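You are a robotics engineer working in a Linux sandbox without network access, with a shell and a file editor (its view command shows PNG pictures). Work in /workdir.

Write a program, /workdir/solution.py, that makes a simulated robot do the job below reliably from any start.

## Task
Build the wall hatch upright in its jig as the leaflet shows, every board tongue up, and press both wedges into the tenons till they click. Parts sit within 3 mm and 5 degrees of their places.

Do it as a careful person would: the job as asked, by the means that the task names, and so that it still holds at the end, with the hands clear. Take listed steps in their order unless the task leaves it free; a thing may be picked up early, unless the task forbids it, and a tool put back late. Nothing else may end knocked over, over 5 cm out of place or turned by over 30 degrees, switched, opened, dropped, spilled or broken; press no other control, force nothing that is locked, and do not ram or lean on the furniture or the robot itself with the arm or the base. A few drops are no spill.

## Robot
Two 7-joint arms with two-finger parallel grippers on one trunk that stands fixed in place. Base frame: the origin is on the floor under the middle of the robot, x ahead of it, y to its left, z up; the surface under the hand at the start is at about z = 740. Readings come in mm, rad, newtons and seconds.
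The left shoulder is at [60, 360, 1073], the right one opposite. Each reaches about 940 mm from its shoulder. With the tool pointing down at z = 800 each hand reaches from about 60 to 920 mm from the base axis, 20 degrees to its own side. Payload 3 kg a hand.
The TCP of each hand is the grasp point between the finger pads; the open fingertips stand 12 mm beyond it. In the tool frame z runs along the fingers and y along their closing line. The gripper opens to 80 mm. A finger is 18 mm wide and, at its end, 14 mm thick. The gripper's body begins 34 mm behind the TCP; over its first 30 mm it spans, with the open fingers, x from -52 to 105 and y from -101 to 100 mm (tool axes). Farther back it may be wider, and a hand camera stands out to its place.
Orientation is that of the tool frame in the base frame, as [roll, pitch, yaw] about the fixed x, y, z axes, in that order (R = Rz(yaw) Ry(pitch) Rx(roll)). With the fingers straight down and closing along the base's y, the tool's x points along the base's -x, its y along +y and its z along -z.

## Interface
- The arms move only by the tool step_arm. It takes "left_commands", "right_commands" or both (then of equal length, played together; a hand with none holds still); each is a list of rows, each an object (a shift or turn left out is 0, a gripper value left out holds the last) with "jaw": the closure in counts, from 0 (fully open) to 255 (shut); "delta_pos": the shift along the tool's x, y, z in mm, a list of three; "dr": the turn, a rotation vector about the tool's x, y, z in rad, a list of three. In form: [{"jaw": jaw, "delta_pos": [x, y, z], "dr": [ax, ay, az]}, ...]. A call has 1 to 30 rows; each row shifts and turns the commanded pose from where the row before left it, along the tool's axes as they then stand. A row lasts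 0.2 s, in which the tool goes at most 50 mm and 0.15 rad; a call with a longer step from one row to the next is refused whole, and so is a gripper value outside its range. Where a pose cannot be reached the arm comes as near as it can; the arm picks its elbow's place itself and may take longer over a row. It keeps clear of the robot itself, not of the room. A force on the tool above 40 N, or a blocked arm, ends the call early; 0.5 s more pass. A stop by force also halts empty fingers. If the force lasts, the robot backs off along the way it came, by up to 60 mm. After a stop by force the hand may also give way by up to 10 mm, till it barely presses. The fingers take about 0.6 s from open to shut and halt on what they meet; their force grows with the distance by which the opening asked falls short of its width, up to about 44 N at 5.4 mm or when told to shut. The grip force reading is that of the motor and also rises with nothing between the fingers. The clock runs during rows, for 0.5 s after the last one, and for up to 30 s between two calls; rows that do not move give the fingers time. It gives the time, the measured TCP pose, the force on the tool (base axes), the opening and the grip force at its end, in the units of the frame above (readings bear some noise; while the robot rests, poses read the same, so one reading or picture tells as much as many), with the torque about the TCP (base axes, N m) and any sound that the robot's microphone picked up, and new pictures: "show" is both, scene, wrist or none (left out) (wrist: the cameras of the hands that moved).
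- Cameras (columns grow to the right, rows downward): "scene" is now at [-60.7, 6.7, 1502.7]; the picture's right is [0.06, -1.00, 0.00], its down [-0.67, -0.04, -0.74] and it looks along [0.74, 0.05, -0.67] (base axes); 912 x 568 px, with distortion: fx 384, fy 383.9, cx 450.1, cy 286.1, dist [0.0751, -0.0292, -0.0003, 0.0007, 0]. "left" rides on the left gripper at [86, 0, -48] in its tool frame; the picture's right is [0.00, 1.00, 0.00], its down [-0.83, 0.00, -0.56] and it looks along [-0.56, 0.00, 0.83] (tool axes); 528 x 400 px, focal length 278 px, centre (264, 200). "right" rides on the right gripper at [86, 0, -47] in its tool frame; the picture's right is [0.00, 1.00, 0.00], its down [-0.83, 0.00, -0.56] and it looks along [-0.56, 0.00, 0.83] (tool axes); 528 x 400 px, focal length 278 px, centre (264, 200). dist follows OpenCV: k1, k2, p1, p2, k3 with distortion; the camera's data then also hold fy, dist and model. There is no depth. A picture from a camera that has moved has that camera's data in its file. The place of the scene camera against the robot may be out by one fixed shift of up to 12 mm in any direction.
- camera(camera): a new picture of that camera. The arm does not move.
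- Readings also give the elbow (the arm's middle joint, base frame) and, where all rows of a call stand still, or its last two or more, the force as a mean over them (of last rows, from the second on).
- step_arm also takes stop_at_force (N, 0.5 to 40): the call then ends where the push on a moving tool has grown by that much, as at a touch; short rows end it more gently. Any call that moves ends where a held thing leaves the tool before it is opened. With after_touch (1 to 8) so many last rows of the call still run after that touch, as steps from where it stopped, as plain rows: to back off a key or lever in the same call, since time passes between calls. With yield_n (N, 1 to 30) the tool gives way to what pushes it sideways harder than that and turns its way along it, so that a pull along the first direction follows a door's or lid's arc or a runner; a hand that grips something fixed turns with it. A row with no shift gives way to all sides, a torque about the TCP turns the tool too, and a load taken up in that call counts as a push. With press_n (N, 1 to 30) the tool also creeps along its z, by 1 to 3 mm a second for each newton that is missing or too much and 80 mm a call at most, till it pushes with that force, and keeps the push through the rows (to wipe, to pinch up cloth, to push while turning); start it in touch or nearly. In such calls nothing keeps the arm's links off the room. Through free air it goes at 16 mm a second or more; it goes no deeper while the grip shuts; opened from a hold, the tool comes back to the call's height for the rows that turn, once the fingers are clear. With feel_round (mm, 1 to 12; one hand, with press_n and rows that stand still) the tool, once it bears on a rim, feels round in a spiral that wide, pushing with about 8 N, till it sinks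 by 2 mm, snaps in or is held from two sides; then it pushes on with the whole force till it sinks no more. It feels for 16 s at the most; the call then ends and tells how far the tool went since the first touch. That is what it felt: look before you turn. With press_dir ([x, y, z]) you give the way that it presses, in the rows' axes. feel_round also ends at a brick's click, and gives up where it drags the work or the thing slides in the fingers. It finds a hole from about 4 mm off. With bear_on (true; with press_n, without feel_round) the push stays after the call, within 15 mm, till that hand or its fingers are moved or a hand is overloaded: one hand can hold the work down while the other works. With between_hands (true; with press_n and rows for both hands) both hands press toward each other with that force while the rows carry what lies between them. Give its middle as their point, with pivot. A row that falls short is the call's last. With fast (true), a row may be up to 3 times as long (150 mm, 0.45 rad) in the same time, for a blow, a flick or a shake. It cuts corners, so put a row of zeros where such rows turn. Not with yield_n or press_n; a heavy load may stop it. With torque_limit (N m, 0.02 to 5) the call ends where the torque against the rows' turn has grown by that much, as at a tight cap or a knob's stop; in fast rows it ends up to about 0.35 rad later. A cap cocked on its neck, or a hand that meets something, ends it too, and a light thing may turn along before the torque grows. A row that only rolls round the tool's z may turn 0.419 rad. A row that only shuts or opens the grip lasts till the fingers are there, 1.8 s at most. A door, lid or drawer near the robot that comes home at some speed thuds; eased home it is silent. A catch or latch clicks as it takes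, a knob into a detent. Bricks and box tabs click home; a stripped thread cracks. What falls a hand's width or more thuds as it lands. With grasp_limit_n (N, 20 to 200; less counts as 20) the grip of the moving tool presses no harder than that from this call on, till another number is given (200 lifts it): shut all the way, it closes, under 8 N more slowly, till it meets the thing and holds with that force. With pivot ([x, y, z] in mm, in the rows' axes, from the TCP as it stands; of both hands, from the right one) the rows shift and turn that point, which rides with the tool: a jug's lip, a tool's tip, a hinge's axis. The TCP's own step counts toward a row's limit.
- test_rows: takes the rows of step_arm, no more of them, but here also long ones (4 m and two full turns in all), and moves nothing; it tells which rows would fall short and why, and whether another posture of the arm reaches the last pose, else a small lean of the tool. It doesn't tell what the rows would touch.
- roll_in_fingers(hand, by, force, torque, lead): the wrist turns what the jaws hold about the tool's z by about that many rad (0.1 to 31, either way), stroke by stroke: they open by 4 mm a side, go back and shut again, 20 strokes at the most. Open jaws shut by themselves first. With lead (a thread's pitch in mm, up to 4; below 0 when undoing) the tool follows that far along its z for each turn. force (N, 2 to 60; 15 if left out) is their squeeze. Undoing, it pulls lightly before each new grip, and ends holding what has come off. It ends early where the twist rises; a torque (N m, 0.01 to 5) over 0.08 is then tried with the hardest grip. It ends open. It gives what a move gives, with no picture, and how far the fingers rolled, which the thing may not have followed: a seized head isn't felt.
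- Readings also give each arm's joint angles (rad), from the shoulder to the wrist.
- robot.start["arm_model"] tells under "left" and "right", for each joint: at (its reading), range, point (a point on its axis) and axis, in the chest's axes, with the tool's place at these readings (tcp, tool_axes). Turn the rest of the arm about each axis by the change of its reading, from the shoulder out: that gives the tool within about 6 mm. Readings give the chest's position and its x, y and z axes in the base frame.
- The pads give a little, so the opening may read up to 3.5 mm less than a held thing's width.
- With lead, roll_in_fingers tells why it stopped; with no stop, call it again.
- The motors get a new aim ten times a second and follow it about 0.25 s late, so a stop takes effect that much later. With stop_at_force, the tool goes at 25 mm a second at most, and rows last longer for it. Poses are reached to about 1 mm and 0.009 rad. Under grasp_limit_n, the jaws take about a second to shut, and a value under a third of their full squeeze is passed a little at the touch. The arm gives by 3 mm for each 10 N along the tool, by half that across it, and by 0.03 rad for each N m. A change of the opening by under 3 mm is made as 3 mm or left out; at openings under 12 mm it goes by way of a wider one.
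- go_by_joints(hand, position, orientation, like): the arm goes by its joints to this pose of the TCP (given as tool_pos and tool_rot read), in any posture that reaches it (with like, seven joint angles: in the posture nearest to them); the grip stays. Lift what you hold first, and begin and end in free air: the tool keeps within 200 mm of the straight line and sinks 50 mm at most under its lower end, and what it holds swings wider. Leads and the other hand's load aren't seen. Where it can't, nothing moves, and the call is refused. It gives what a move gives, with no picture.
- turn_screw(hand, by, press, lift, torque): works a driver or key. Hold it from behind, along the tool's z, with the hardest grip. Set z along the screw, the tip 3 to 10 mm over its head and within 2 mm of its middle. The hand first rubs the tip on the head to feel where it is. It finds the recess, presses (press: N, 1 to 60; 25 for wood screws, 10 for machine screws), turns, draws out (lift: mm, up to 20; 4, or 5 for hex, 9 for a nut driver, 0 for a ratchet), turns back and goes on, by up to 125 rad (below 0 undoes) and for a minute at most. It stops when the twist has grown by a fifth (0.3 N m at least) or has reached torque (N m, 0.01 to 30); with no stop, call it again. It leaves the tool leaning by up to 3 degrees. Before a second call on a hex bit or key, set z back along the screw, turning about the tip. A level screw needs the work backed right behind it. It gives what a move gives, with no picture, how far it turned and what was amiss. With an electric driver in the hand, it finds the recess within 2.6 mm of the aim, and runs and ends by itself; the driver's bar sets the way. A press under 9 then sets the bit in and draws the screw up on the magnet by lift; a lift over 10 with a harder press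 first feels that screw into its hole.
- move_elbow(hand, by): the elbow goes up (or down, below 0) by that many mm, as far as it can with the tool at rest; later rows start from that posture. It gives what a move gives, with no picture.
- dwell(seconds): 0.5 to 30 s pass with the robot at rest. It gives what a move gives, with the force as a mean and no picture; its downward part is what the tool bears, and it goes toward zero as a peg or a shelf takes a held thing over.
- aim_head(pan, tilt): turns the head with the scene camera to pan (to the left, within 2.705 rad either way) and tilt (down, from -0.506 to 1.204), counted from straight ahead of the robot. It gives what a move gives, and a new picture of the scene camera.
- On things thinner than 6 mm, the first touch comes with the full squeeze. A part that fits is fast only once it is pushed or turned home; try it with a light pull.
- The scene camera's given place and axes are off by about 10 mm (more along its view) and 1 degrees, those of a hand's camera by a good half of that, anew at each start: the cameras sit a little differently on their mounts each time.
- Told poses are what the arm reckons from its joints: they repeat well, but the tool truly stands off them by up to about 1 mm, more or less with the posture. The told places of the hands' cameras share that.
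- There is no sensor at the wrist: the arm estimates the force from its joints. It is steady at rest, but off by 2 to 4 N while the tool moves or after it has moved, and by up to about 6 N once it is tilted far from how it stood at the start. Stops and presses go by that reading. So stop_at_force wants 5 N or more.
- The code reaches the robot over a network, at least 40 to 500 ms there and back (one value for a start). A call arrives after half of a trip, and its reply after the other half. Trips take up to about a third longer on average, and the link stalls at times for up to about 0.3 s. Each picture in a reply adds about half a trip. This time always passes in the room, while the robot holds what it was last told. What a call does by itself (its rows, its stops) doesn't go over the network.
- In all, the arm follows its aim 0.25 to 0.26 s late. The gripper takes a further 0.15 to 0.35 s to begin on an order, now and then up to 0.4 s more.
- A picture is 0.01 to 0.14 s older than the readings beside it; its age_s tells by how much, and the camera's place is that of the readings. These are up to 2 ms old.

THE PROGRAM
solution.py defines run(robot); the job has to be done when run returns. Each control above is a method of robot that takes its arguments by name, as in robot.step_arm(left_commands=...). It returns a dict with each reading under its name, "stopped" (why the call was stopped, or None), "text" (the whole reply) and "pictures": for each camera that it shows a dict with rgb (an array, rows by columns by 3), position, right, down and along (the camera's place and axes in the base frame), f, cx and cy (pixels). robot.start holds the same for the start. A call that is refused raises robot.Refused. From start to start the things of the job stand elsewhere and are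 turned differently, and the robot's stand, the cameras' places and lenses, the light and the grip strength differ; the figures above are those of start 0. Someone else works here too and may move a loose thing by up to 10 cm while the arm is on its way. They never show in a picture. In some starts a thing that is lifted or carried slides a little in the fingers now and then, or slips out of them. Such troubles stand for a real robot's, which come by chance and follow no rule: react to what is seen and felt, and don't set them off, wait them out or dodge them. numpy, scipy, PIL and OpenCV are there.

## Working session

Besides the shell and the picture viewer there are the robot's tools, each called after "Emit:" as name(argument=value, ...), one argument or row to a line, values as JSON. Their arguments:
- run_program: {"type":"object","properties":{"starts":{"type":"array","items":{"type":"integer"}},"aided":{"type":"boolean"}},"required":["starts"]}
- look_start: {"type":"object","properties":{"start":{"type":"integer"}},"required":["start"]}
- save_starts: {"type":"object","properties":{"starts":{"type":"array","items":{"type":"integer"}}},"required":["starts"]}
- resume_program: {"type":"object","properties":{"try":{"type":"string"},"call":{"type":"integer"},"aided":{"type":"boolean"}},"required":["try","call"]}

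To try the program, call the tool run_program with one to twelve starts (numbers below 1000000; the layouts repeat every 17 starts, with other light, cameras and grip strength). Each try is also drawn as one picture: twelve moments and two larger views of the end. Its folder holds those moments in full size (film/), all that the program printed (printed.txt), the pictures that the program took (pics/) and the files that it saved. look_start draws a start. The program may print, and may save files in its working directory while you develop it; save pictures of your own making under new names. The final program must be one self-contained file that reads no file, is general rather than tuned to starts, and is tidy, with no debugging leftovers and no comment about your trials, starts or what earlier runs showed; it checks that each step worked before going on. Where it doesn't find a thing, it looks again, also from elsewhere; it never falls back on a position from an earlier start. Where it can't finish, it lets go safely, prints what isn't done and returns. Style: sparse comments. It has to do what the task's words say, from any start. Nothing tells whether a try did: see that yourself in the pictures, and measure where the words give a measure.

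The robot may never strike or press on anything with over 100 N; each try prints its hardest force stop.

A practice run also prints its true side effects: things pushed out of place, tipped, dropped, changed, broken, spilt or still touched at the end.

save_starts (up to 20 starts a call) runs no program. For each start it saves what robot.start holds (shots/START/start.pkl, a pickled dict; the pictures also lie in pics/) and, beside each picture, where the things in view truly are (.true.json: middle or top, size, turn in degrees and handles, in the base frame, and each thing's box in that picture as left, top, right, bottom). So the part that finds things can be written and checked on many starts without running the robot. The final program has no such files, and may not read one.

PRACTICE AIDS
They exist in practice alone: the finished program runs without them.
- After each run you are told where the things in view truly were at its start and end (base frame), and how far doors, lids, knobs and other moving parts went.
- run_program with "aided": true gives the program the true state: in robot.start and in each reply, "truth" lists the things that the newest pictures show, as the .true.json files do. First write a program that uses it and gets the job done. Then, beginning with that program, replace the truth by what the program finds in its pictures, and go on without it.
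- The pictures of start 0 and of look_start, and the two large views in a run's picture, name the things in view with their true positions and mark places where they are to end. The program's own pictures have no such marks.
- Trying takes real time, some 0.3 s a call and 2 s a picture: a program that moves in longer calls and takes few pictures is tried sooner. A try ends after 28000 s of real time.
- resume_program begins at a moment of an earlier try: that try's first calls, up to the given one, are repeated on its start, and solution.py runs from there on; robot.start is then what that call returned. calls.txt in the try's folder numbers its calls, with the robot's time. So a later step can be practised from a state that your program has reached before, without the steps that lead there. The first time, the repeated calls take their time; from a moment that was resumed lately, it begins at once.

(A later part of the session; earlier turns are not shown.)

```bash
cd /workdir && cat src/d_fit.py src/e_find.py
```

```text
# ---------------------------------------------------------------- fitting shapes to pictures

CONTRASTS = np.float32([[0.33, 1.5, 0], [0.33, -1.5, 0.7], [0.33, 0, -0.7]])


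Outline = collections.namedtuple('Outline', 'points pixels normals pixels_per_mm lengthwise rim')


class View:
    """One picture and the camera's pose for it."""

    def __init__(self, picture, pose, blockers, bench_tint=0.0):
        self.pose, self.blockers, self.rgb, self.bench_tint = pose, blockers, picture['rgb'], bench_tint
        self.focal, self.centre = picture['f'], np.array([picture['cx'], picture['cy']]) - 0.5
        self.size = np.array(self.rgb.shape[1::-1])

    def smooth(self):
        return cv2.GaussianBlur(self.rgb.astype(np.float32), (0, 0), 0.6) + 20

    def tints(self):
        return -np.diff(np.log(cv2.GaussianBlur(self.smooth, (0, 0), 0.8)))

    def tints_at(self, points):
        """The tints, against the bench's, where some points lie in the picture, and which of them lie in it."""
        pixels, shown = self.project(points)
        return self.tints[tuple(np.int32(pixels.clip(0, self.size - 1) + 0.5).T[::-1])] - self.bench_tint, shown

    def project(self, points):
        seen = carry(inv(self.pose), points)
        pixels = seen[..., :2] / np.maximum(seen[..., 2:], 1) * self.focal + self.centre
        return pixels, (seen[..., 2] > 12) & (abs(pixels - self.size / 2) < self.size / 2 - 3).all(-1)

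    def shows(self, points, boxes):
        return self.project(points)[1] & ~hidden(self.pose[:3, 3], points, np.concatenate([self.blockers, boxes]))

    def rays(self, pixels):
        return np.append((pixels - self.centre) / self.focal, np.ones_like(pixels[..., :1]), -1) @ self.pose[:3, :3].T

    def outline(self, thing, others, spacing=5.0):
        """The edge points of a thing that this view should show, so many pixels apart."""
        kind, eye = thing.kind, self.pose[:3, 3]
        points = carry(thing.pose, kind.points)
        pixels, shown = self.project(points)
        steps = self.project(points + EDGE_STEP * kind.tangents @ thing.pose[:3, :3].T)[0] - pixels
        n = np.nonzero(shown & (np.diff(np.cumsum(norm(steps, axis=1) * shown) // spacing, prepend=0) > 0))[0]
        toward = unit(carry(inv(thing.pose), eye) - kind.points[n])
        n = n[~kind.contains(kind.points[n, None] + toward[:, None] * np.geomspace(0.3, 200, 22)[:, None]).any(1)]
        blockers = np.concatenate([self.blockers, boxes_of(t for t in others if t is not thing)])
        for nearer, margin in ((2, 0), (10, MARGIN)):
            n = n[~hidden(eye, points[n] + nearer * unit(eye - points[n]), grown(blockers, margin))]
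        normals, depths = unit(steps[n, ::-1] * [1, -1]), (points[n] - eye) @ self.pose[:3, 2]
        slopes = np.column_stack([normals * self.focal, -(normals * (pixels[n] - self.centre)).sum(1)]) / depths[:, None]
        rim = (kind.faces[n] @ carry(inv(thing.pose), eye) < (kind.faces[n] @ kind.points[n, :, None])[..., 0]).any(1)
        return Outline(points[n], pixels[n], normals, slopes @ self.pose[:3, :3].T, abs(kind.tangents[n] @ kind.length) > 0.9, rim)

    def edges_near(self, pixels, normals, reach):
        """Offsets along the normals and strengths of the few clearest edges."""
        offsets = np.arange(-2 * reach - 2, 2 * reach + 3) / 2
        across = pixels[:, None] + offsets[:, None] * normals[:, None]
        profiles = sum(sample(self.smooth, across + k * normals[:, None, ::-1] * [1, -1]) for k in (-3, -1.5, 0, 1.5, 3))
        slope = norm((profiles[:, 2:] - profiles[:, :-2]) / cv2.blur(profiles, (13, 1))[:, 1:-1] @ CONTRASTS, axis=2)
        before, here, after = slope[:, :-2], slope[:, 1:-1], slope[:, 2:]
        places = offsets[2:-2] + 0.25 * (after - before) / np.maximum(2 * here - before - after, 1e-6)
        strengths = edge_strength(here) * ((here > before) & (here >= after))
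        best = np.argsort(-strengths, axis=1)[:, :2 + reach // 4]
        return np.take_along_axis(places.clip(-99, 99), best, 1), np.take_along_axis(strengths, best, 1)


def matches(tints, colour):
    return (abs(tints - colour[0]) < colour[1]).all(-1)


def sample(image, pixels):
    return cv2.remap(image, pixels.astype(np.float32), None, cv2.INTER_LINEAR, borderMode=cv2.BORDER_REPLICATE)


def edge_strength(slope):
    excess = np.maximum(slope - 0.012, 0)
    return excess / (excess + 0.05)


class Doubt:
    """An unknown move shared by some things or views: its spread in mm and degrees, in a frame for each."""

    def __init__(self, spread, *owners):
        self.spread = np.append(np.broadcast_to(spread[0], 3), np.radians(np.broadcast_to(spread[1], 3)))
        self.frames = dict(owners)


MISS, HIT, BLUR = 0.35, 5.0, 0.7
MARGIN, SHAPE_ERROR, TRUST = 1.5, 0.3, 0.15


def agreement(moves, places, strengths, blur):
    """How likely each edge found in the picture is the expected one, and the gaps to them."""
    gaps = places - moves[..., None]
    return HIT * BLUR / blur * strengths * np.exp(-0.5 * (gaps / blur) ** 2), gaps


def settle(J, places, strengths, sharpest, at, tries):
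    """The best values of the unknowns, in units of their spreads, where J tells how they move the edges from at."""
    J, places, strengths, sharpest = (v.astype(np.float32) for v in (J, places, strengths, sharpest[:, None]))
    reach = np.float32(abs(places[strengths > 0]).max(initial=1))
    wide = sharpest + np.minimum(norm(J, axis=1), reach / 2)[:, None] / 4

    def merit(z, blur, rows=slice(None)):
        odds = agreement((z - at).astype(np.float32) @ J[rows].T, places[rows], strengths[rows], blur[rows])[0]
        return np.log(MISS + odds.sum(-1)).mean(-1) * len(J) * TRUST / 2 - 0.5 * (z ** 2).sum(-1)

    z = at[None]
    if tries > 1:
        drawn = RANDOM.normal(size=(60 * tries, len(at))) * RANDOM.uniform(0.2, 1.3, (60 * tries, 1))
        z = np.vstack([at, drawn[np.argsort(-merit(drawn, wide, slice(0, None, 1 + len(J) // 250)))[:tries]]])
    for share in np.linspace(1, -0.4, 14).clip(0):
        blur = sharpest * (wide / sharpest) ** np.float32(share)
        odds, gaps = agreement((z - at).astype(np.float32) @ J.T, places, strengths, blur)
        weights = odds / (MISS + odds.sum(-1, keepdims=True)) * TRUST / blur ** 2
        normal = (J.T * weights.sum(-1)[:, None]) @ J + np.eye(len(at))
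        z = z + np.linalg.solve(normal, ((weights * gaps).sum(-1) @ J - z)[..., None])[..., 0]
    return z[merit(z, sharpest).argmax()]


def motion(points, owner, doubts):
    """How points that ride with an owner move for each unknown: (points, 3, unknowns)."""
    moves = np.zeros((len(points), 3, len(doubts), 6))
    for i, doubt in enumerate(doubts):
        if owner in doubt.frames:
            axes, origin = doubt.frames[owner][:3, :3], doubt.frames[owner][:3, 3]
            moves[:, :, i, :3], moves[:, :, i, 3:] = axes, np.cross(axes.T, (points - origin)[:, None]).swapaxes(1, 2)
            moves[:, :, i] *= doubt.spread
    return moves.reshape(len(points), 3, 6 * len(doubts))


def sensitivity(view, thing, line, doubts):
    """How many pixels each point of an outline moves for each unknown."""
    return (line.pixels_per_mm[:, None] @ (motion(line.points, thing, doubts) - motion(line.points, view, doubts)))[:, 0]


def wobble(view):
    """Doubt about where the arm held the camera."""
    return Doubt((0.8, 0.15), (view, view.pose))


def information(view, things, doubts, others):
    """What a picture from there should tell about the unknowns."""
    doubts = doubts + [wobble(view)]
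    H = np.diag([0.0] * 6 * (len(doubts) - 1) + [1.0] * 6)
    for thing in things:
        line = view.outline(thing, others, 10)
        J = sensitivity(view, thing, line, doubts) / np.hypot(1.2, 0.6 * norm(line.pixels_per_mm, axis=1))[:, None]
        H += (J.T * np.where(line.rim, 1, 0.3)) @ J
    return H[:-6, :-6] - H[:-6, -6:] @ inv(H[-6:, -6:]) @ H[-6:, :-6]


def fit(views, things, doubts, others, tries=24):
    """Moves things and views within their doubts, so that the things' edges fall on those in the pictures."""
    before = {owner: owner.pose for doubt in doubts for owner in doubt.frames}
    z = np.zeros(6 * len(doubts))
    for reach in (36, 6, 3):
        lines = [(view, thing, view.outline(thing, {*things, *others}, 9 if reach > 6 else 5)) for view in views for thing in things]
        lines = [row for row in lines if len(row[2].points)]
        if not lines:
            return
        J = np.concatenate([sensitivity(*row, doubts) for row in lines])
        near = int(min(reach, 3 + 2.5 * np.percentile(norm(J, axis=1), 90)))
        places, strengths = map(np.concatenate, zip(*(view.edges_near(line.pixels, line.normals, near) for view, _, line in lines)))
        blur = np.concatenate([np.hypot(BLUR, SHAPE_ERROR * norm(line.pixels_per_mm, axis=1)) for _, _, line in lines])
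        z = settle(J, places, strengths, blur, z, tries if reach > 6 else 1)
        for owner, pose in before.items():
            owner.pose = pose
        for doubt, values in zip(doubts, z.reshape(-1, 6)):
            for owner, F in doubt.frames.items():
                owner.pose = F @ twist(values * doubt.spread) @ inv(F) @ owner.pose


class Evidence(collections.namedtuple('Evidence', 'odds long_edges short_edges colour')):
    @property
    def speaks_against(self):
        return self.long_edges < 0.33 or self.short_edges < 0.22 or self.colour < 0.75

    @property
    def convinces(self):
        return self.odds > 10 and not self.speaks_against

    def proves(self, kind):
        """Whether it is enough for a part that was not known to be there."""
        return self.convinces and self.odds > 40 + kind.size.max() / 2 and self.long_edges > 0.42 and self.colour > 0.8

    @property
    def refutes(self):
        return self.long_edges < 0.25 or self.colour < 0.5 and self.long_edges < 0.5


def evidence(views, thing, others):
    """The log odds that the pictures show a thing, and the shares of its edges and colour that show (nan: out of sight)."""
    odds, long_edges, short_edges, colour = 0.0, [], [], []
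    body, taken = carry(thing.pose, thing.kind.inside), boxes_of(t for t in others if t is not thing)
    for view in views:
        line = view.outline(thing, others)
        line = Outline(*(column[depth_in(line.points, taken) < -1.5] for column in line))
        if len(line.points):
            places, strengths = view.edges_near(line.pixels, line.normals, 3)
            odds += np.log(MISS + agreement(np.zeros(len(places)), places, strengths, BLUR)[0].sum(1)).sum()
            hits = (strengths * np.exp(-0.5 * places ** 2)).max(1)
            long_edges.extend(hits[line.lengthwise & line.rim])
            short_edges.extend(hits[~line.lengthwise & line.rim])
            colour.extend(matches(view.tints_at(body[view.shows(body, taken)])[0], thing.kind.colour))
    return Evidence(odds, *(np.mean(shares) if len(shares) > 7 else np.nan for shares in (long_edges, short_edges, colour)))


# ---------------------------------------------------------------- finding things

BINS = 12
OUTLOOKS = unit(RANDOM.normal(size=(300, 3)))


@functools.lru_cache(24)
def edge_strengths(view):
    """How clear an edge is near each pixel, for each direction."""
    logs = np.log(view.smooth) @ CONTRASTS
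    gx, gy = cv2.Sobel(logs, -1, 1, 0, scale=1 / 8), cv2.Sobel(logs, -1, 0, 1, scale=1 / 8)
    y, x = np.mgrid[-5:6, -5:6]
    maps = []
    for angle in np.arange(BINS) * np.pi / BINS:
        c, s = np.float32([np.cos(angle), np.sin(angle)])
        along, across = x * c + y * s, y * c - x * s
        streak = np.exp(-along ** 2 / 14 - across ** 2 / 0.4)
        a, b = (cv2.filter2D(g, -1, streak / streak.sum()) for g in (gx, gy))
        slope, crosswise = (np.sqrt(g ** 2 @ np.ones(3, np.float32)) for g in (b * c - a * s, a * c + b * s))
        ridge = slope >= cv2.dilate(slope, np.uint8((abs(along) < 0.6) & (abs(across) < 1.5)))
        maps.append(cv2.GaussianBlur(cv2.dilate(edge_strength(slope - 1.5 * crosswise) * ridge, np.ones((3, 3))), (0, 0), 0.7))
    return np.uint8(np.array(maps) * 255)


class Clues:
    """The edges of one colour that a picture shows beside the known things."""

    def __init__(self, view, colour, known):
        self.view, eye = view, view.pose[:3, 3]
        rows, columns = np.mgrid[1:view.size[1]:3, 1:view.size[0]:3]
        far = eye + 1000 * view.rays(np.stack([columns, rows], -1).reshape(-1, 2))
        free = np.uint8(~hidden(eye, far, view.blockers)).reshape(rows.shape)
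        free = cv2.resize(free, view.size, interpolation=cv2.INTER_NEAREST)
        for thing in known:
            free[tuple(np.int32(view.outline(thing, known, 1).pixels + 0.5).T[::-1])] = 0
        free = cv2.erode(free, np.ones((5, 5)))
        coloured = cv2.dilate(cv2.medianBlur(np.uint8(matches(view.tints - view.bench_tint, colour)), 3), np.ones((7, 7)))
        odds = np.int8(50 * np.log(MISS + np.linspace(0, 3, 256)))
        self.odds = np.pad(odds[edge_strengths(view) * coloured] * np.int8(free), ((0, 0), (1, 1), (1, 1)))
        grey = np.uint8(np.clip(110 * np.log(view.smooth[..., 1] / 27), 0, 255))
        ends = cv2.createLineSegmentDetector().detect(grey)[0]
        ends = np.zeros((0, 2, 2)) if ends is None else ends.reshape(-1, 2, 2)
        useful = sample(free * coloured, np.linspace(ends[:, 0], ends[:, 1], 9)).mean(0) > 0.4 if len(ends) else False
        self.segments = unit(view.rays(ends[useful & (norm(ends[:, 0] - ends[:, 1], axis=1) > 15)]))
        self.planes = unit(np.cross(self.segments[:, 0], self.segments[:, 1]))

    def look_up(self, poses, points, tangents):
        """The log odds of edges at some points, for each of many poses."""
        view = self.view
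        lens = np.array([[view.focal, 0, view.centre[0] + 1.5], [0, view.focal, view.centre[1] + 1.5], [0, 0, 1]])
        P = np.float32(lens @ (inv(view.pose) @ poses)[:, :3]).swapaxes(0, 1)
        (u, v, w), (du, dv, dw) = P[..., :3] @ np.float32(points.T) + P[..., 3:], P[..., :3] @ np.float32(tangents.T)
        u, v = u / w.clip(1), v / w.clip(1)
        bins = np.int32(np.arctan2(dv - v * dw, du - u * dw) * (BINS / np.pi) + BINS + 0.5) % BINS
        return self.odds[bins, np.int32(v.clip(0, view.size[1] + 1)), np.int32(u.clip(0, view.size[0] + 1))] / np.float32(50)


@functools.cache
def sketch(kind):
    """A few of a kind's edge points, with the short edges well represented, and how well each shows from each side."""

    def showing(n, ways):
        facing = (kind.faces[n] @ ways.T > 0).all(1).T
        return ~kind.contains(kind.points[n, None] + ways[:, None, None] * np.geomspace(0.3, 200, 14)[:, None]).any(2) * (1 - 0.7 * facing)

    lengthwise = abs(kind.tangents @ kind.length) > 0.9
    weights = showing(slice(None), OUTLOOKS[:30]).mean(0) ** 2 * np.where(lengthwise, 2 / lengthwise.sum(), 1 / (~lengthwise).sum())
    n = np.searchsorted(np.cumsum(weights), (np.arange(160) + 0.5) / 160 * weights.sum())
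    return kind.points[n], kind.tangents[n], np.float32(showing(n, OUTLOOKS))


def likeness(clues, kind, poses):
    points, tangents, showing = sketch(kind)
    total = np.zeros(len(poses))
    for clue, n in itertools.product(clues, np.array_split(np.arange(len(poses)), 1 + len(poses) // 1000)):
        toward = ((clue.view.pose[:3, 3] - poses[n, :3, 3])[:, None] @ poses[n, :3, :3])[:, 0] - kind.middle
        total[n] += (clue.look_up(poses[n], points, tangents) * showing[(toward @ OUTLOOKS.T).argmax(1)]).sum(1)
    return total


def straight_edges(clues, region, longest):
    """Frames, z along the edge, on the straight edges that several pictures show within a box."""
    lines = [np.zeros((0, 2, 3))]
    for a, b in itertools.permutations(clues, 2):
        i, j = np.nonzero(abs(a.planes @ b.planes.T) < 0.985)
        eye, other_eye, planes = a.view.pose[:3, 3], b.view.pose[:3, 3], b.planes[j, None]
        ends = eye + (planes @ (other_eye - eye) / ((a.segments[i] * planes).sum(2) + 1e-9))[..., None] * a.segments[i]
        sides = (np.cross(b.segments[j], (ends.mean(1) - other_eye)[:, None]) * planes).sum(2)
        lengths = norm(ends[:, 0] - ends[:, 1], axis=1)
        lines.append(ends[(sides[:, 0] > 0) & (sides[:, 1] < 0) & (depth_in(ends, [region]) > 0).all(1)
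                          & (lengths > 0.1 * longest + 10) & (lengths < longest + 8)])
    lines = np.concatenate(lines)
    middles, ways = lines.mean(1), lines[:, 1] - lines[:, 0]
    stretched = np.zeros((len(lines), 4, 4))
    stretched[:, :3, 2], stretched[:, :3, 3], stretched[:, 3, 3] = ways, middles, 1
    merit = sum(clue.look_up(stretched, np.linspace(-Z, Z, 16) * 0.55, np.tile(Z, (16, 1))).mean(1) for clue in clues)
    merit, ways, found = merit * norm(ways, axis=1) ** 0.5, unit(ways), []
    while len(found) < 120 and merit.max(initial=0) > 0:
        i = merit.argmax()
        found.append(aimed(middles[i], ways[i], np.cross(Z + 1e-3, ways[i])))
        merit[(norm(np.cross(lines - middles[i], ways[i]), axis=2).max(1) < 2) & (norm(middles - middles[i], axis=1) < longest / 2)] = 0
    return np.reshape(found, (-1, 4, 4))


def along_edges(kind, lines):
    """Poses that lay one of the kind's long edges on one of the lines."""
    across = np.cross(X, kind.length)
    corners = [aimed(carry(kind.hull[0], a * X + b * across), c * kind.length, X)
               for a in (1, -1) for b in (1, -1) for c in (1, -1)[:3 - len(kind.flips)]]
    rolls = np.array([turn(Z, roll) for roll in range(0, 360, 15)])
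    return (lines[:, None, None] @ rolls[:, None] @ inv(corners)).reshape(-1, 4, 4)


def leeway(kind, mm):
    """Spreads of shift and turn, in the part's axes, that move its edges by about so much."""
    return mm, np.degrees(mm / np.where(kind.length, 20, kind.size.max() / 2))


def shaken(kind, poses, mm, count=50):
    """Each pose and some others near it."""
    draws = RANDOM.normal(size=(2, len(poses), count, 3)) * np.linspace(0, 1.3, count)[:, None]
    shifts, turns = (draw * spread for draw, spread in zip(draws, leeway(kind, mm)))
    moves = np.tile(np.eye(4), (len(poses), count, 1, 1))
    moves[..., :3, 3] = shifts
    moves[..., :3, :3] = Rotation.from_rotvec(turns.reshape(-1, 3), degrees=True).as_matrix().reshape(-1, count, 3, 3)
    return poses[:, None] @ frame(kind.middle) @ moves @ frame(-kind.middle)


def best_guesses(clues, kind, poses, ground=None, count=4):
    """Thins out and improves rough poses of a kind down to a few; with ground, to those that rest on these boxes."""

    def best_of(choices, keep):
        flat = choices.reshape(-1, 4, 4)
        merit = np.full(len(flat), -np.inf)
        n = slice(None) if ground is None else abs(clearance(flat[:, None] @ kind.hull[:1], ground, 20.0) - 1.5) < 7.5
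        merit[n] = likeness(clues, kind, flat[n])
        merit = merit.reshape(choices.shape[:2])
        poses, merit, kept = choices[np.arange(len(choices)), merit.argmax(1)], merit.max(1), []
        marks = (poses @ kind.hull[0])[:, :3] @ [[1, -1, 1], [1, -1, -1], [1, -1, 1], [1, 1, 1]]
        while len(kept) < keep and merit.max() > -np.inf:
            kept.append(merit.argmax())
            merit[norm(marks - marks[kept[-1]], axis=1).max(1) < 5] = -np.inf
        return poses[kept]

    slides = np.array([frame(kind.length * d) for d in np.arange(-40, 41) * kind.size.max() / 90])
    poses = best_of(poses[:, None], 25 * count) if len(poses) else poses
    for mm, keep in ((1.8, 6), (1.2, 3), (0.7, 1)):
        if len(poses):
            poses = best_of(poses[:, None] @ slides, 2 * keep * count)
            poses = best_of(shaken(kind, poses, mm), keep * count)
    return poses


def refit(views, thing, others, mm=1.5):
    fit(views, [thing], [Doubt(leeway(thing.kind, mm), (thing, thing.pose @ frame(thing.kind.middle)))], others, tries=6)


def gap_between(thing, pose):
    """How far a thing's corners are from where they would be at another pose."""
    corners = carry(thing.kind.hull[0], CORNERS)
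    return min(norm(carry(thing.pose @ flip, corners) - carry(pose, corners), axis=1).max() for flip in thing.kind.flips)


def identify(views, guess, kinds, others):
    """The best reading of a guess: as any look-alike kind, either way round."""
    readings = []
    for kind, half_turn in itertools.product(kinds, [np.eye(4)] + [turn(axis, 180) for axis in (X, Y, Z)]):
        if kind.colour == guess.kind.colour and sorted(kind.size)[:2] == sorted(guess.kind.size)[:2]:
            thing = Thing(kind, guess.pose @ guess.kind.core @ half_turn @ inv(kind.core))
            if not any(t.kind is kind and gap_between(t, thing.pose) < 5 for t in readings):
                readings.append(thing)
    for thing in readings:
        refit(views, thing, others)
    return max(readings, key=lambda thing: evidence(views, thing, others).odds)


def levelled(thing):
    """Takes out a slight roll about the long axis, which the pictures tell poorly."""
    core = thing.pose @ thing.kind.core
    roll = (np.degrees(np.arctan2(core[2, 1], core[2, 0])) + 45) % 90 - 45
    if abs(roll) < 7 and abs(core[2, 2]) < 0.5:
        thing.pose = core @ turn(Z, roll) @ inv(thing.kind.core)
    return thing


def find_part(views, kinds, known, bench, region):
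    """The likeliest part of one of the kinds in the pictures, besides the known things."""
    ground, guesses = [bench, *grown(boxes_of(known), -2)], []
    for colour in {kind.colour for kind in kinds}:
        clues = [Clues(view, colour, known) for view in views]
        for kind in (kind for kind in kinds if kind.colour == colour):
            seeds = along_edges(kind, straight_edges(clues, region, kind.size.max()))
            guesses += [Thing(kind, pose) for pose in best_guesses(clues, kind, seeds, ground)]
    for guess in guesses:
        refit(views, guess, known)
    verdicts = {guess: evidence(views, guess, known) for guess in guesses}
    for guess in sorted(guesses, key=lambda guess: -verdicts[guess].odds):
        if verdicts[guess].colour > 0.7 and verdicts[guess].odds > 0:
            thing = identify(views, guess, kinds, known)
            if evidence(views, thing, known).proves(thing.kind):
                return levelled(thing)
    return None


CELL, REACH = 4, 950


def bench_grid(height):
    return np.stack([*np.mgrid[400:1250:CELL, -800:800:CELL], np.full((213, 400), height)], -1)


def from_above(views, colour, height):
    """For each cell of a level grid over the bench, how many views show the colour there, and how many show the cell."""
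    grid = bench_grid(height)
    coloured, shown = np.zeros((2, *grid.shape[:2]), np.float32)
    for view in views:
        tints, inside = view.tints_at(grid.reshape(-1, 3))
        coloured += (inside & matches(tints, colour)).reshape(shown.shape)
        shown += inside.reshape(shown.shape)
    return coloured, shown


def bench_tint(view, table):
    tints, shown = view.tints_at(bench_grid(table)[50:150, 75:-75].reshape(-1, 3))
    return view.bench_tint + np.median(tints[shown], 0) if shown.any() else view.bench_tint


def find_fixture(views, kind, known, table):
    """A rough pose for a green fixture, by its footprint."""
    grid, foot = bench_grid(table + 14), carry(kind.hull[0], -Z)[2]
    green, shown = from_above(views, GREEN, table + 14)
    green = green / shown.clip(1) * (depth_in(grid - Z * 10, boxes_of(known)) < -25)
    green *= grid[..., 0] < REACH
    offsets = np.stack([*np.mgrid[-50:51, -50:51] * CELL, np.full((101, 101), foot + 4)], -1)
    best, pose = 0, None
    for yaw in range(-88, 90, 4):
        depth = depth_in(carry(turn(Z, -yaw), offsets), kind.hull[:3] @ np.diag([1, 1, 100, 1]))
        template = (depth > 0) - 0.5 * ((depth < -8) & (depth > -25))
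        score = cv2.filter2D(np.float32(green), -1, template / (depth > 0).sum(), borderType=cv2.BORDER_CONSTANT)
        if score.max() > best:
            x, y, _ = grid.reshape(-1, 3)[score.argmax()]
            best, pose = score.max(), shift(x, y, table - foot) @ turn(Z, yaw)
    return Thing(kind, pose) if best > 0.2 else None
```

```bash
cd /workdir && cat src/f_plan.py src/g_move.py
```

```text
# ---------------------------------------------------------------- planning

HOVER, SLACK, SPARE_REACH, HANDOVER_COST = 55, 9, 45, 4.0
TILTS = (0, 7, 11, 15, -12, 22, -24, 33)


def line(A, B, spacing=16):
    """Poses from just after A to B, which differ by a shift."""
    n = int(1 + norm(B[:3, 3] - A[:3, 3]) / spacing)
    return [A + (B - A) * (i + 1) / n for i in range(n)]


def swept(boxes, distance):
    """The tool's boxes, stretched over a move back along its axis."""
    half = abs(boxes[..., :3, :3]).sum(-1) + Z * distance / 2
    result = np.zeros_like(boxes)
    result[..., [0, 1, 2], [0, 1, 2]], result[..., 3] = half, boxes[..., 3] - np.append(Z * distance / 2, 0)
    return result


def hands_for(widths):
    shapes = {w: hand_boxes(w + SLACK) for w in set(widths)}
    return np.array([shapes[w] for w in widths])


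def tilted(tools, degrees):
    """Tool poses tipped out of the closing plane, so that the wrist comes nearer to the robot."""
    axes = unit(np.cross(tools[..., :3, 1], Z))
    axes *= np.where(axes[..., 1:2] > 0, -1, 1)
    result = tools.copy()
    result[..., :3, :3] = Rotation.from_rotvec(axes * degrees, degrees=True).as_matrix() @ tools[..., :3, :3]
    return result


def way_out(tools, rise):
    """Where the open hand goes from a placed part: up, or back if it came from the side."""
    result = tools.copy()
    result[..., :3, 3] += np.where(tools[..., 2, 2, None] < -0.6, Z * rise, -45 * tools[..., :3, 2])
    return result


def top_spots(part, points):
    """Where verticals through some points within a part come out on top."""
    return points + Z * (depth_in(points[:, None] + np.arange(300)[:, None] * Z, part.boxes) > 0).sum(1)[:, None]


def dragged(part, share, way):
    """The poses that a part goes through when it is drawn along by a point, at a share of its length from the middle."""
    held, steps = part.middle + share * part.span, np.linspace(0, 1, 2 + int(norm(way) / 8))
    start = np.arctan2(np.cross(way, share * part.span) @ Z, way @ part.span * share) if share else 0
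    swings = 2 * np.arctan(np.tan(start / 2) * np.exp(-steps * norm(way) / norm(part.span))) - start
    moves = np.tile(np.eye(4), (len(steps), 1, 1))
    moves[:, :3, :3], moves[:, :3, 3] = Rotation.from_rotvec(np.outer(swings, Z)).as_matrix(), held + np.outer(steps, way)
    return moves @ frame(-held) @ part.pose


class Seat:
    """A place in the hatch. The part goes from a staging point to above its place, then down by depth."""

    def __init__(self, name, kind, place, depth, supports, staging=(0, 0, 14), falls=(0,)):
        self.name, self.kind, self.place, self.depth, self.supports = name, kind, place, depth, supports
        self.staging, self.falls, self.misfits = np.array(staging), falls, 0

    def path(self, flip, fall):
        goal = self.place() @ flip
        above = shift(0, 0, self.depth + 4) @ goal
        staging = shift(*self.staging) @ above
        return np.array([staging] + line(staging, above) + line(above, shift(0, 0, fall) @ goal))

    def home(self, part):
        return min((self.place() @ flip for flip in self.kind.flips), key=lambda pose: norm(pose - part.pose))

    def heights(self, part):
        """How far the part's marks stand above their places."""
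        return (carry(part.pose, self.kind.marks) - carry(self.home(part), self.kind.marks))[:, 2]

    def holds(self, part):
        """Whether the part is in the seat, if only part way down."""
        heights = self.heights(part)
        gap = gap_between(part, shift(0, 0, heights.mean()) @ self.place())
        return gap < 8 + min(np.ptp(heights) / 2, 10) and -8 < heights.min() and heights.max() < self.depth - 2


class Planner:
    """Finds grips, postures and free ways among the things on the bench."""

    def __init__(self, robot):
        self.arms = left, right = Arm(robot, 'left'), Arm(robot, 'right')
        left.other, right.other = right, left
        self.things, self.placed, self.setbacks = [], {}, 0
        self.table, self.front, self.sides = 740.0, 600.0, (-400, 400)
        self.unexplored, self.searching = [box((REACH, 1400), 900, (self.table, self.table + 280))], True

    @property
    def bench(self):
        return box((-400, 1400), 900, (0, self.table))

    def missing(self):
        return PARTS - collections.Counter(t.kind for t in self.things)

    def loose(self, *kinds):
        taken = [*self.placed.values(), *(arm.load for arm in self.arms)]
        return [t for t in self.things if t.kind in (kinds or PARTS) and t not in taken]

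    def obstacles(self, *but):
        room = [self.bench, box(80, 80, (0, 1700)), box((1160, 1400), 900, (0, 2000)), *self.unexplored]
        if self.searching:
            room.append(box((self.front - 40, 1400), 900, (0, self.table + 60)))
        return np.concatenate([room, boxes_of(t for t in self.things if t not in but)])

    def rate(self, arm, paths, on_tool, fixed, least=1.0, ample=7.0):
        """Cost and starting posture for each straight tool path (n, m, 4, 4); infinite where it can't be done."""
        costs, starts = np.full(len(paths), np.inf), np.zeros((len(paths), 7))
        on_tool = np.broadcast_to(on_tool, (len(paths), *on_tool.shape[-3:]))
        n = np.nonzero(arm.spare_reach(paths).min(1) > 0)[0]
        room = np.full(len(paths), ample)
        for step in paths.swapaxes(0, 1)[::-1]:
            if len(n):
                room[n] = np.minimum(room[n], clearance(step[n, None] @ on_tool[n], fixed, ample))
                n = n[room[n] > least]
        if not len(n):
            return costs, starts
        first, good = arm.postures(paths[n, 0])
        n, first = np.repeat(n, good.shape[1])[good.ravel()], first[good]
        q, strain, room = first, arm.strain(first), room[n]
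        for step in paths.swapaxes(0, 1):
            if len(n):
                q, good = arm.solve(step[n], q, 4)
                room = np.minimum(room, clearance(arm.boxes(q, HAND[:0]), fixed, ample))
                strain = np.maximum(strain, arm.strain(q))
                n, first, q, strain, room = (v[good & (room > least)] for v in (n, first, q, strain, room))
        whim = RANDOM.uniform(0, 0.4 * min(self.setbacks, 5), len(paths))
        total = strain + (1 - room / ample) + 0.02 * norm(first - arm.q, axis=1) + whim[n]
        order = np.argsort(-total)
        costs[n[order]], starts[n[order]] = total[order], first[order]
        return costs, starts

    def lift_for(self, part):
        """How far a part has to rise to come free."""
        lifts = np.arange(HOVER, 280, 20)
        gaps = clearance(np.array([shift(0, 0, lift - 10) @ part.boxes for lift in lifts]), self.obstacles(part))
        return lifts[(gaps > -2).argmax()]

    def rate_picks(self, arm, part, tilt, least=1.0):
        kind, lift = part.kind, self.lift_for(part)
        tools = tilted(part.pose @ kind.grips, tilt)
        bites = kind.widths / 2 * abs(np.sin(np.radians(tilt))) <= np.maximum(kind.depths - 7, 0)
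        n = np.nonzero(bites & (tools[:, 2, 2] < -0.55))[0]
        paths = np.stack([shift(0, 0, h) @ tools[n] for h in np.linspace(lift, 0, 2 + lift // 20)], 1)
        costs, starts = np.full(len(tools), np.inf), np.zeros((len(tools), 7))
        if len(n):
            hands = hands_for(kind.widths[n] + abs(tilt) / 2)
            costs[n], starts[n] = self.rate(arm, paths, hands, self.obstacles(part), least)
        return costs, starts

    def rate_placings(self, arm, part, seat, grips, widths):
        """For each grip the best way to the seat: cost, starting posture and (flip, fall)."""
        ways, results = list(itertools.product(part.kind.flips, seat.falls)), []
        for flip, fall in ways:
            paths = seat.path(flip, fall) @ grips[:, None]
            if not fall:
                paths = np.concatenate([paths, way_out(paths[:, -1:], 0)], 1)
            costs, starts = self.rate(arm, paths, hands_for(widths), self.obstacles(part))
            results.append((costs + fall / 40, starts))
        costs, starts = (np.array(v) for v in zip(*results))
        best = costs.argmin(0)
        return costs.min(0), starts[best, np.arange(len(grips))], [ways[i] for i in best]

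    @staticmethod
    def room_beside(kind, grip, width):
        """Cost of each of a kind's grips for its nearness to a hand that already holds the part."""
        gap = clearance(kind.grips[:, None] @ swept(hands_for(kind.widths), HOVER),
                        grip @ swept(hand_boxes(width + SLACK), HOVER), 25.0)
        return np.where(gap > 6, 1 - gap / 25, np.inf)

    def costs_to_go(self, seats, part):
        """Yields what each grip of each arm costs from there on, allowing one more handover each time."""
        kind = part.kind
        costs = {arm: kind.costs + np.min([self.rate_placings(arm, part, seat, kind.grips, kind.widths)[0]
                                           for seat in seats], 0) for arm in self.arms}
        for _ in range(3):
            yield costs
            before, costs = costs, dict(costs)
            for arm in self.arms:
                takers = before[arm.other]
                for i in np.argsort(takers + RANDOM.exponential(0.7, len(takers)))[:12]:
                    if np.isfinite(takers[i]):
                        beside = self.room_beside(kind, kind.grips[i], kind.widths[i])
                        costs[arm] = np.minimum(costs[arm], kind.costs + beside + takers[i] + HANDOVER_COST)

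    def plan_pick(self, parts, seats, least=1.0):
        """The best of (part, arm, number of the grip, tilt, posture above it), if there is any."""
        stages = itertools.tee(self.costs_to_go(seats, parts[0]), len(TILTS))
        for tilt, costs_to_go in zip(TILTS, stages):
            picks = {(part, arm): self.rate_picks(arm, part, tilt, least) for part in parts for arm in self.arms}
            if all(np.isinf(costs).all() for costs, _ in picks.values()):
                continue
            for to_go in costs_to_go:
                part, arm = min(picks, key=lambda k: (picks[k][0] + to_go[k[1]]).min())
                costs = picks[part, arm][0] + to_go[arm]
                if np.isfinite(costs.min()):
                    return part, arm, costs.argmin(), tilt, picks[part, arm][1][costs.argmin()]
        return None

    def plan_press(self, part, points, way):
        """How shut fingertips can bear on a part and go on by way: (arm, posture, path), if they can.

        They come down over one of the points, the earlier the better.
        """
        spots, options = top_spots(part, points), []
        ranks, yaws, leans, offsets = (RANDOM.choice(values, 1200) for values in
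                                       (len(points), 360, both((0, 10, 20, 30, 38, 45)), (0, 0, 0, 4, 8, 12, 15)))
        edges = 9 * np.clip(leans / 20, -1, 1) - np.where(leans < 0, -offsets, offsets) * (abs(leans) < 15)
        tools = np.array([frame(spots[rank]) @ turn(Z, yaw) @ turn(Y, 180 + lean) @ shift(edge, 0, -12)
                          for rank, yaw, lean, edge in zip(ranks, yaws, leans, edges.clip(-9, 9))])
        moves = [Z * HOVER, Z * 20, *np.linspace(0 * way, way, 2 + int(norm(way) / 25)), way + Z * 30]
        paths = np.stack([frame(move) @ tools for move in moves], 1)
        for arm in self.arms:
            costs, starts = self.rate(arm, paths, hand_boxes(0), self.obstacles(part))
            costs += 0.7 * ranks + abs(leans) / 25 + offsets / 5
            options.append((costs.min(), arm, starts[costs.argmin()], paths[costs.argmin()]))
        cost, *best = min(options, key=lambda option: option[0])
        return best if np.isfinite(cost) else None

    def hardship(self, part, to_go):
        """About how many mm of reach and room the easiest of the useful grips on a part lacks."""
        tools, lack = part.pose @ part.kind.grips, np.inf
        for arm in self.arms:
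            lack = np.minimum(lack, np.where(np.isfinite(to_go[arm]), np.maximum(SPARE_REACH - arm.spare_reach(tools), 0), np.inf))
        n = np.nonzero(tools[:, 2, 2] < -0.55)[0]
        if len(n):
            room = clearance(tools[n, None] @ hands_for(part.kind.widths[n]), self.obstacles(part), 4.0)
            lack[n] += 4 * (4 - room)
        return lack[n].min(initial=200)

    def drags(self, part, count):
        """Yields some level moves that a part is free to make, as (share, way, pose after it)."""
        fixed, raised = self.obstacles(part), grown(part.kind.hull[:1], -min(3, part.kind.size.min() / 4))
        tight = min(clearance(shift(0, 0, 2) @ part.pose @ raised, fixed), 0)
        for _ in range(count):
            heading = (X, Y, unit(part.span * [1, 1, 0]))[RANDOM.integers(3)]
            angle = RANDOM.choice([0, 180, RANDOM.uniform(0, 360)])
            share, way = RANDOM.choice([0, 0, 0.4, -0.4]), carry(turn(Z, angle), heading) * RANDOM.uniform(20, 280)
            poses = dragged(part, share, way)
            x, y, _ = (poses @ part.kind.hull[0])[:, :3, 3].T
            free = clearance(shift(0, 0, 2) @ poses[:, None] @ raised, fixed, 0.0) > tight - 0.5
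            free[1:] &= ((x > self.front + 10) & (self.sides[0] < y) & (y < self.sides[1]))[1:]
            last = np.cumprod(free).sum() - 1
            if last > 1:
                yield share, way * last / (len(poses) - 1), poses[last]

    def plan_nudge(self, parts, seats):
        """A drag of one of the parts, or of a neighbour, that leads toward a grip on one: (part, pose after it, way, press)."""
        *_, to_go = self.costs_to_go(seats, parts[0])

        def rated(moved, count):
            for share, way, pose in list(self.drags(moved, count)):
                with moved.imagined_at(pose):
                    left = min(self.hardship(part, to_go) for part in parts)
                cost = left * (1 - norm(way) / 1200) + norm(way) / 30 + 15 * (moved not in parts)
                yield [cost + RANDOM.uniform(0, 3 * self.setbacks), moved, share, way, pose]

        near = [t for t in self.loose() if clearance(t.boxes, boxes_of(parts)) < 30]
        options = [option for thing in near for option in rated(thing, 240 // len(near))]
        for option in sorted(options, key=lambda option: -norm(option[3]) * RANDOM.random())[:20]:
            with option[1].imagined_at(option[4]):
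                option[0] = min([option[0]] + [cost + 20 for cost, *_ in rated(option[1], 25)])
        for _, part, share, way, pose in sorted(options, key=lambda option: option[0])[:30]:
            asides = np.array([-unit(way), X * 0, -2 * X]) * np.median(part.kind.size) / 6
            if press := self.plan_press(part, part.middle + share * part.span + asides, way):
                return part, pose, way, press
        return None

    def plan_handover(self, giver, seats):
        """The part's pose in the air, the number of the taker's grip, and both arms' postures."""
        part, kind, taker = giver.load, giver.load.kind, giver.other
        beside, fixed = self.room_beside(kind, giver.grip, giver.width), self.obstacles(part)
        poses = np.tile(np.eye(4), (1500, 1, 1))
        poses[:, :3, :3] = Rotation.random(len(poses), RANDOM).as_matrix()
        middles = RANDOM.uniform([self.front + 20, -90, self.table + 130], [self.front + 110, 90, self.table + 300], (len(poses), 3))
        poses[:, :3, 3] = middles - poses[:, :3, :3] @ kind.middle
        poses = poses[clearance(poses[:, None] @ kind.hull, fixed) > 30]
        backs = np.array([shift(0, 0, -d) for d in np.linspace(0, HOVER, 3)])
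        poses = poses[(poses @ giver.grip)[:, 2, 2] < 0.2]
        giving, q_giver = self.rate(giver, (poses @ giver.grip)[:, None] @ backs, hand_boxes(giver.width), fixed, 15, 30)
        giving += (poses @ kind.hull[0])[:, :3, 3] @ [-1 / 80, 0, 1 / 150]
        for to_go in self.costs_to_go(seats, part):
            costs = to_go[taker] + beside
            for i in np.argsort(costs)[:min(6, np.isfinite(costs).sum())]:
                taking, q_taker = self.rate(taker, (poses @ kind.grips[i])[:, None] @ backs[::-1], hand_boxes(60), fixed, 15, 30)
                total = giving + taking
                for n in np.argsort(total)[:min(10, np.isfinite(total).sum())]:
                    if clearance(taker.boxes(q_taker[n], HAND), giver.boxes(q_giver[n], HAND)) > 25:
                        return poses[n], i, q_giver[n], q_taker[n]
        raise Trouble(f'no way to pass the {kind.name} to the other hand')

    def plan_rest(self, arm):
        """A tool pose that lays the load on a free spot of the bench, and the posture above it."""
        fixed = self.obstacles(arm.load)
        draws = RANDOM.uniform([self.front + 50, self.sides[0], 0, -60], [REACH - 80, self.sides[1], 360, 60], (1500, 4))
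        tools = np.array([shift(x, y) @ turn(Z, yaw) @ turn(Y, 180 + lean) for x, y, yaw, lean in draws])
        boxes = tools[:, None] @ arm.on_tool
        tools[:, 2, 3] += self.table + 3 - (boxes[..., 2, 3] - abs(boxes[..., 2, :3]).sum(-1)).min(1)
        loads = tools[:, None] @ inv(arm.grip) @ arm.load.kind.hull
        paths = np.stack([shift(0, 0, HOVER) @ tools, tools], 1)
        costs, starts = self.rate(arm, paths, hand_boxes(arm.width + SLACK), fixed)
        costs += loads[:, 0, 2, 3] / 5 + 50 * np.exp(-clearance(loads, fixed[1:]).clip(0) / 10)
        if np.isinf(costs.min()):
            raise Trouble(f'no place to put the {arm.load.kind.name} down')
        return tools[costs.argmin()], starts[costs.argmin()]

    def plan_route(self, arm, goal):
        """Postures from here to the goal, with free straight ways in joint space between them."""
        fixed, on_tool = np.concatenate([self.obstacles(arm.load), arm.other.body]), arm.on_tool
        ends = np.array([arm.q, goal])

        def room(q):
            gap = clearance(arm.boxes(q, on_tool), fixed, 25.0)
            if arm.load:
                middle = arm.reach(q) @ inv(arm.grip) @ np.append(arm.load.kind.middle, 1)
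                gap = np.minimum(gap, middle[:, 0] - self.front + 25)
            return gap

        def length(a, b):
            return norm((a - b) * [1, 1, 0.7, 0.7, 0.4, 0.4, 0.2], axis=-1)

        def free(a, b):
            a, b = np.broadcast_arrays(a, b)
            n, steps = np.arange(len(a)), int(4 + 45 * length(a, b).max(initial=0))
            for shares in np.array_split(RANDOM.permutation(steps + 1) / steps, 6):
                q = a[n, None] + shares[:, None] * (b - a)[n, None]
                needed = np.minimum(22, (tight + 35 * length(q[:, :, None], ends)).min(2))
                n = n[(room(q.reshape(-1, 7)).reshape(needed.shape) > needed).all(1)]
            return n

        def stride(a, b):
            return length(a, b) + norm((arm.reach(a) - arm.reach(b))[..., :3, 3], axis=-1) / 200

        tight = np.minimum(room(ends), 14) - 1.5
        if len(free(ends[:1], ends[1:])):
            return ends
        for spread in (0.15, 0.25, 0.4, 0.6, 0.3, 0.8):
            blend = np.clip(RANDOM.uniform(-0.4, 1.4, (240, 1)), 0, 1)
            vias = arm.q + blend * (goal - arm.q) + spread * RANDOM.uniform(0.3, 1, (240, 1)) * RANDOM.normal(size=(240, 7))
            vias = np.clip(vias, arm.low + 0.1, arm.high - 0.1)
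            vias = vias[room(vias) > 22]
            first, last = vias[free(arm.q, vias)], vias[free(goal, vias)]
            total = stride(arm.q, first)[:, None] + stride(first[:, None], last) + stride(last, goal)
            a, b = np.repeat(first, len(last), 0), np.tile(last, (len(first), 1))
            for batch in np.array_split(np.argsort(total.ravel() + 0.2 * (a != b).any(1))[:600], 10):
                for i in batch[free(a[batch], b[batch])]:
                    return np.array([arm.q, a[i], b[i], goal])
        return None


class Mover(Planner):
    """Carries out planned moves."""

    def travel(self, arm, q, pose):
        self.make_room(arm, q)
        route = self.plan_route(arm, q)
        if route is None and not arm.other.load:
            self.park(arm.other)
            route = self.plan_route(arm, q)
        if route is None:
            raise Trouble(f'no free way for the {arm.name} arm')
        stops = []
        for a, b in itertools.pairwise(route):
            stops += list(np.linspace(a, b, 1 + int(np.ceil((abs(b - a) * [1, 1, 1, 1, 0.6, 0.6, 0.4]).max() / 0.8)))[1:])
        for stop in stops[:-1]:
            arm.swing(stop, arm.reach(stop))
        arm.swing(q, pose)

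    def make_room(self, arm, q):
        if not arm.other.load and clearance(arm.boxes(q, arm.on_tool), arm.other.body, 60) < 35:
            self.park(arm.other)

    def park(self, arm):
        pose = aimed((self.front - 110, 430 * arm.side, self.table + 330), -Z, Y)
        if norm(arm.pose - pose) > 5:
            costs, starts = self.rate(arm, pose[None, None], arm.on_tool, self.obstacles(arm.load))
            if np.isfinite(costs[0]) and self.plan_route(arm, starts[0]) is not None:
                self.travel(arm, starts[0], pose)

    def viewpoints(self, arm, target, outlooks, keep_clear=HAND[:0]):
        """The reachable ones of some camera poses, as (cost, posture, tool pose).

        An outlook is (distance, swing, rise, roll); the swing counts from the robot's side of the target toward the arm's.
        """
        tools = []
        for distance, swing, rise, roll in outlooks:
            way = carry(turn(Z, -swing * arm.side) @ turn(Y, rise), -X)
            tools.append(aimed(target + distance * way, -way, -Z) @ turn(Z, roll) @ inv(arm.mount))
        fixed = np.concatenate([self.obstacles(), keep_clear])
        costs, starts = self.rate(arm, np.array(tools)[:, None], hand_boxes(80), fixed, 20, 40)
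        return [option for option in zip(costs, starts, tools) if np.isfinite(option[0])]

    def post(self, arm, options):
        """Takes an empty hand to the best viewpoint that there is a way to; tells whether it got there."""
        for _, q, tool in sorted(options, key=lambda option: option[0])[:3]:
            try:
                if q is not None:
                    self.travel(arm, q, tool)
                    if arm.width < 75:
                        arm.jaws(80)
                return True
            except Lost:
                raise
            except Trouble:
                continue
        return False
```

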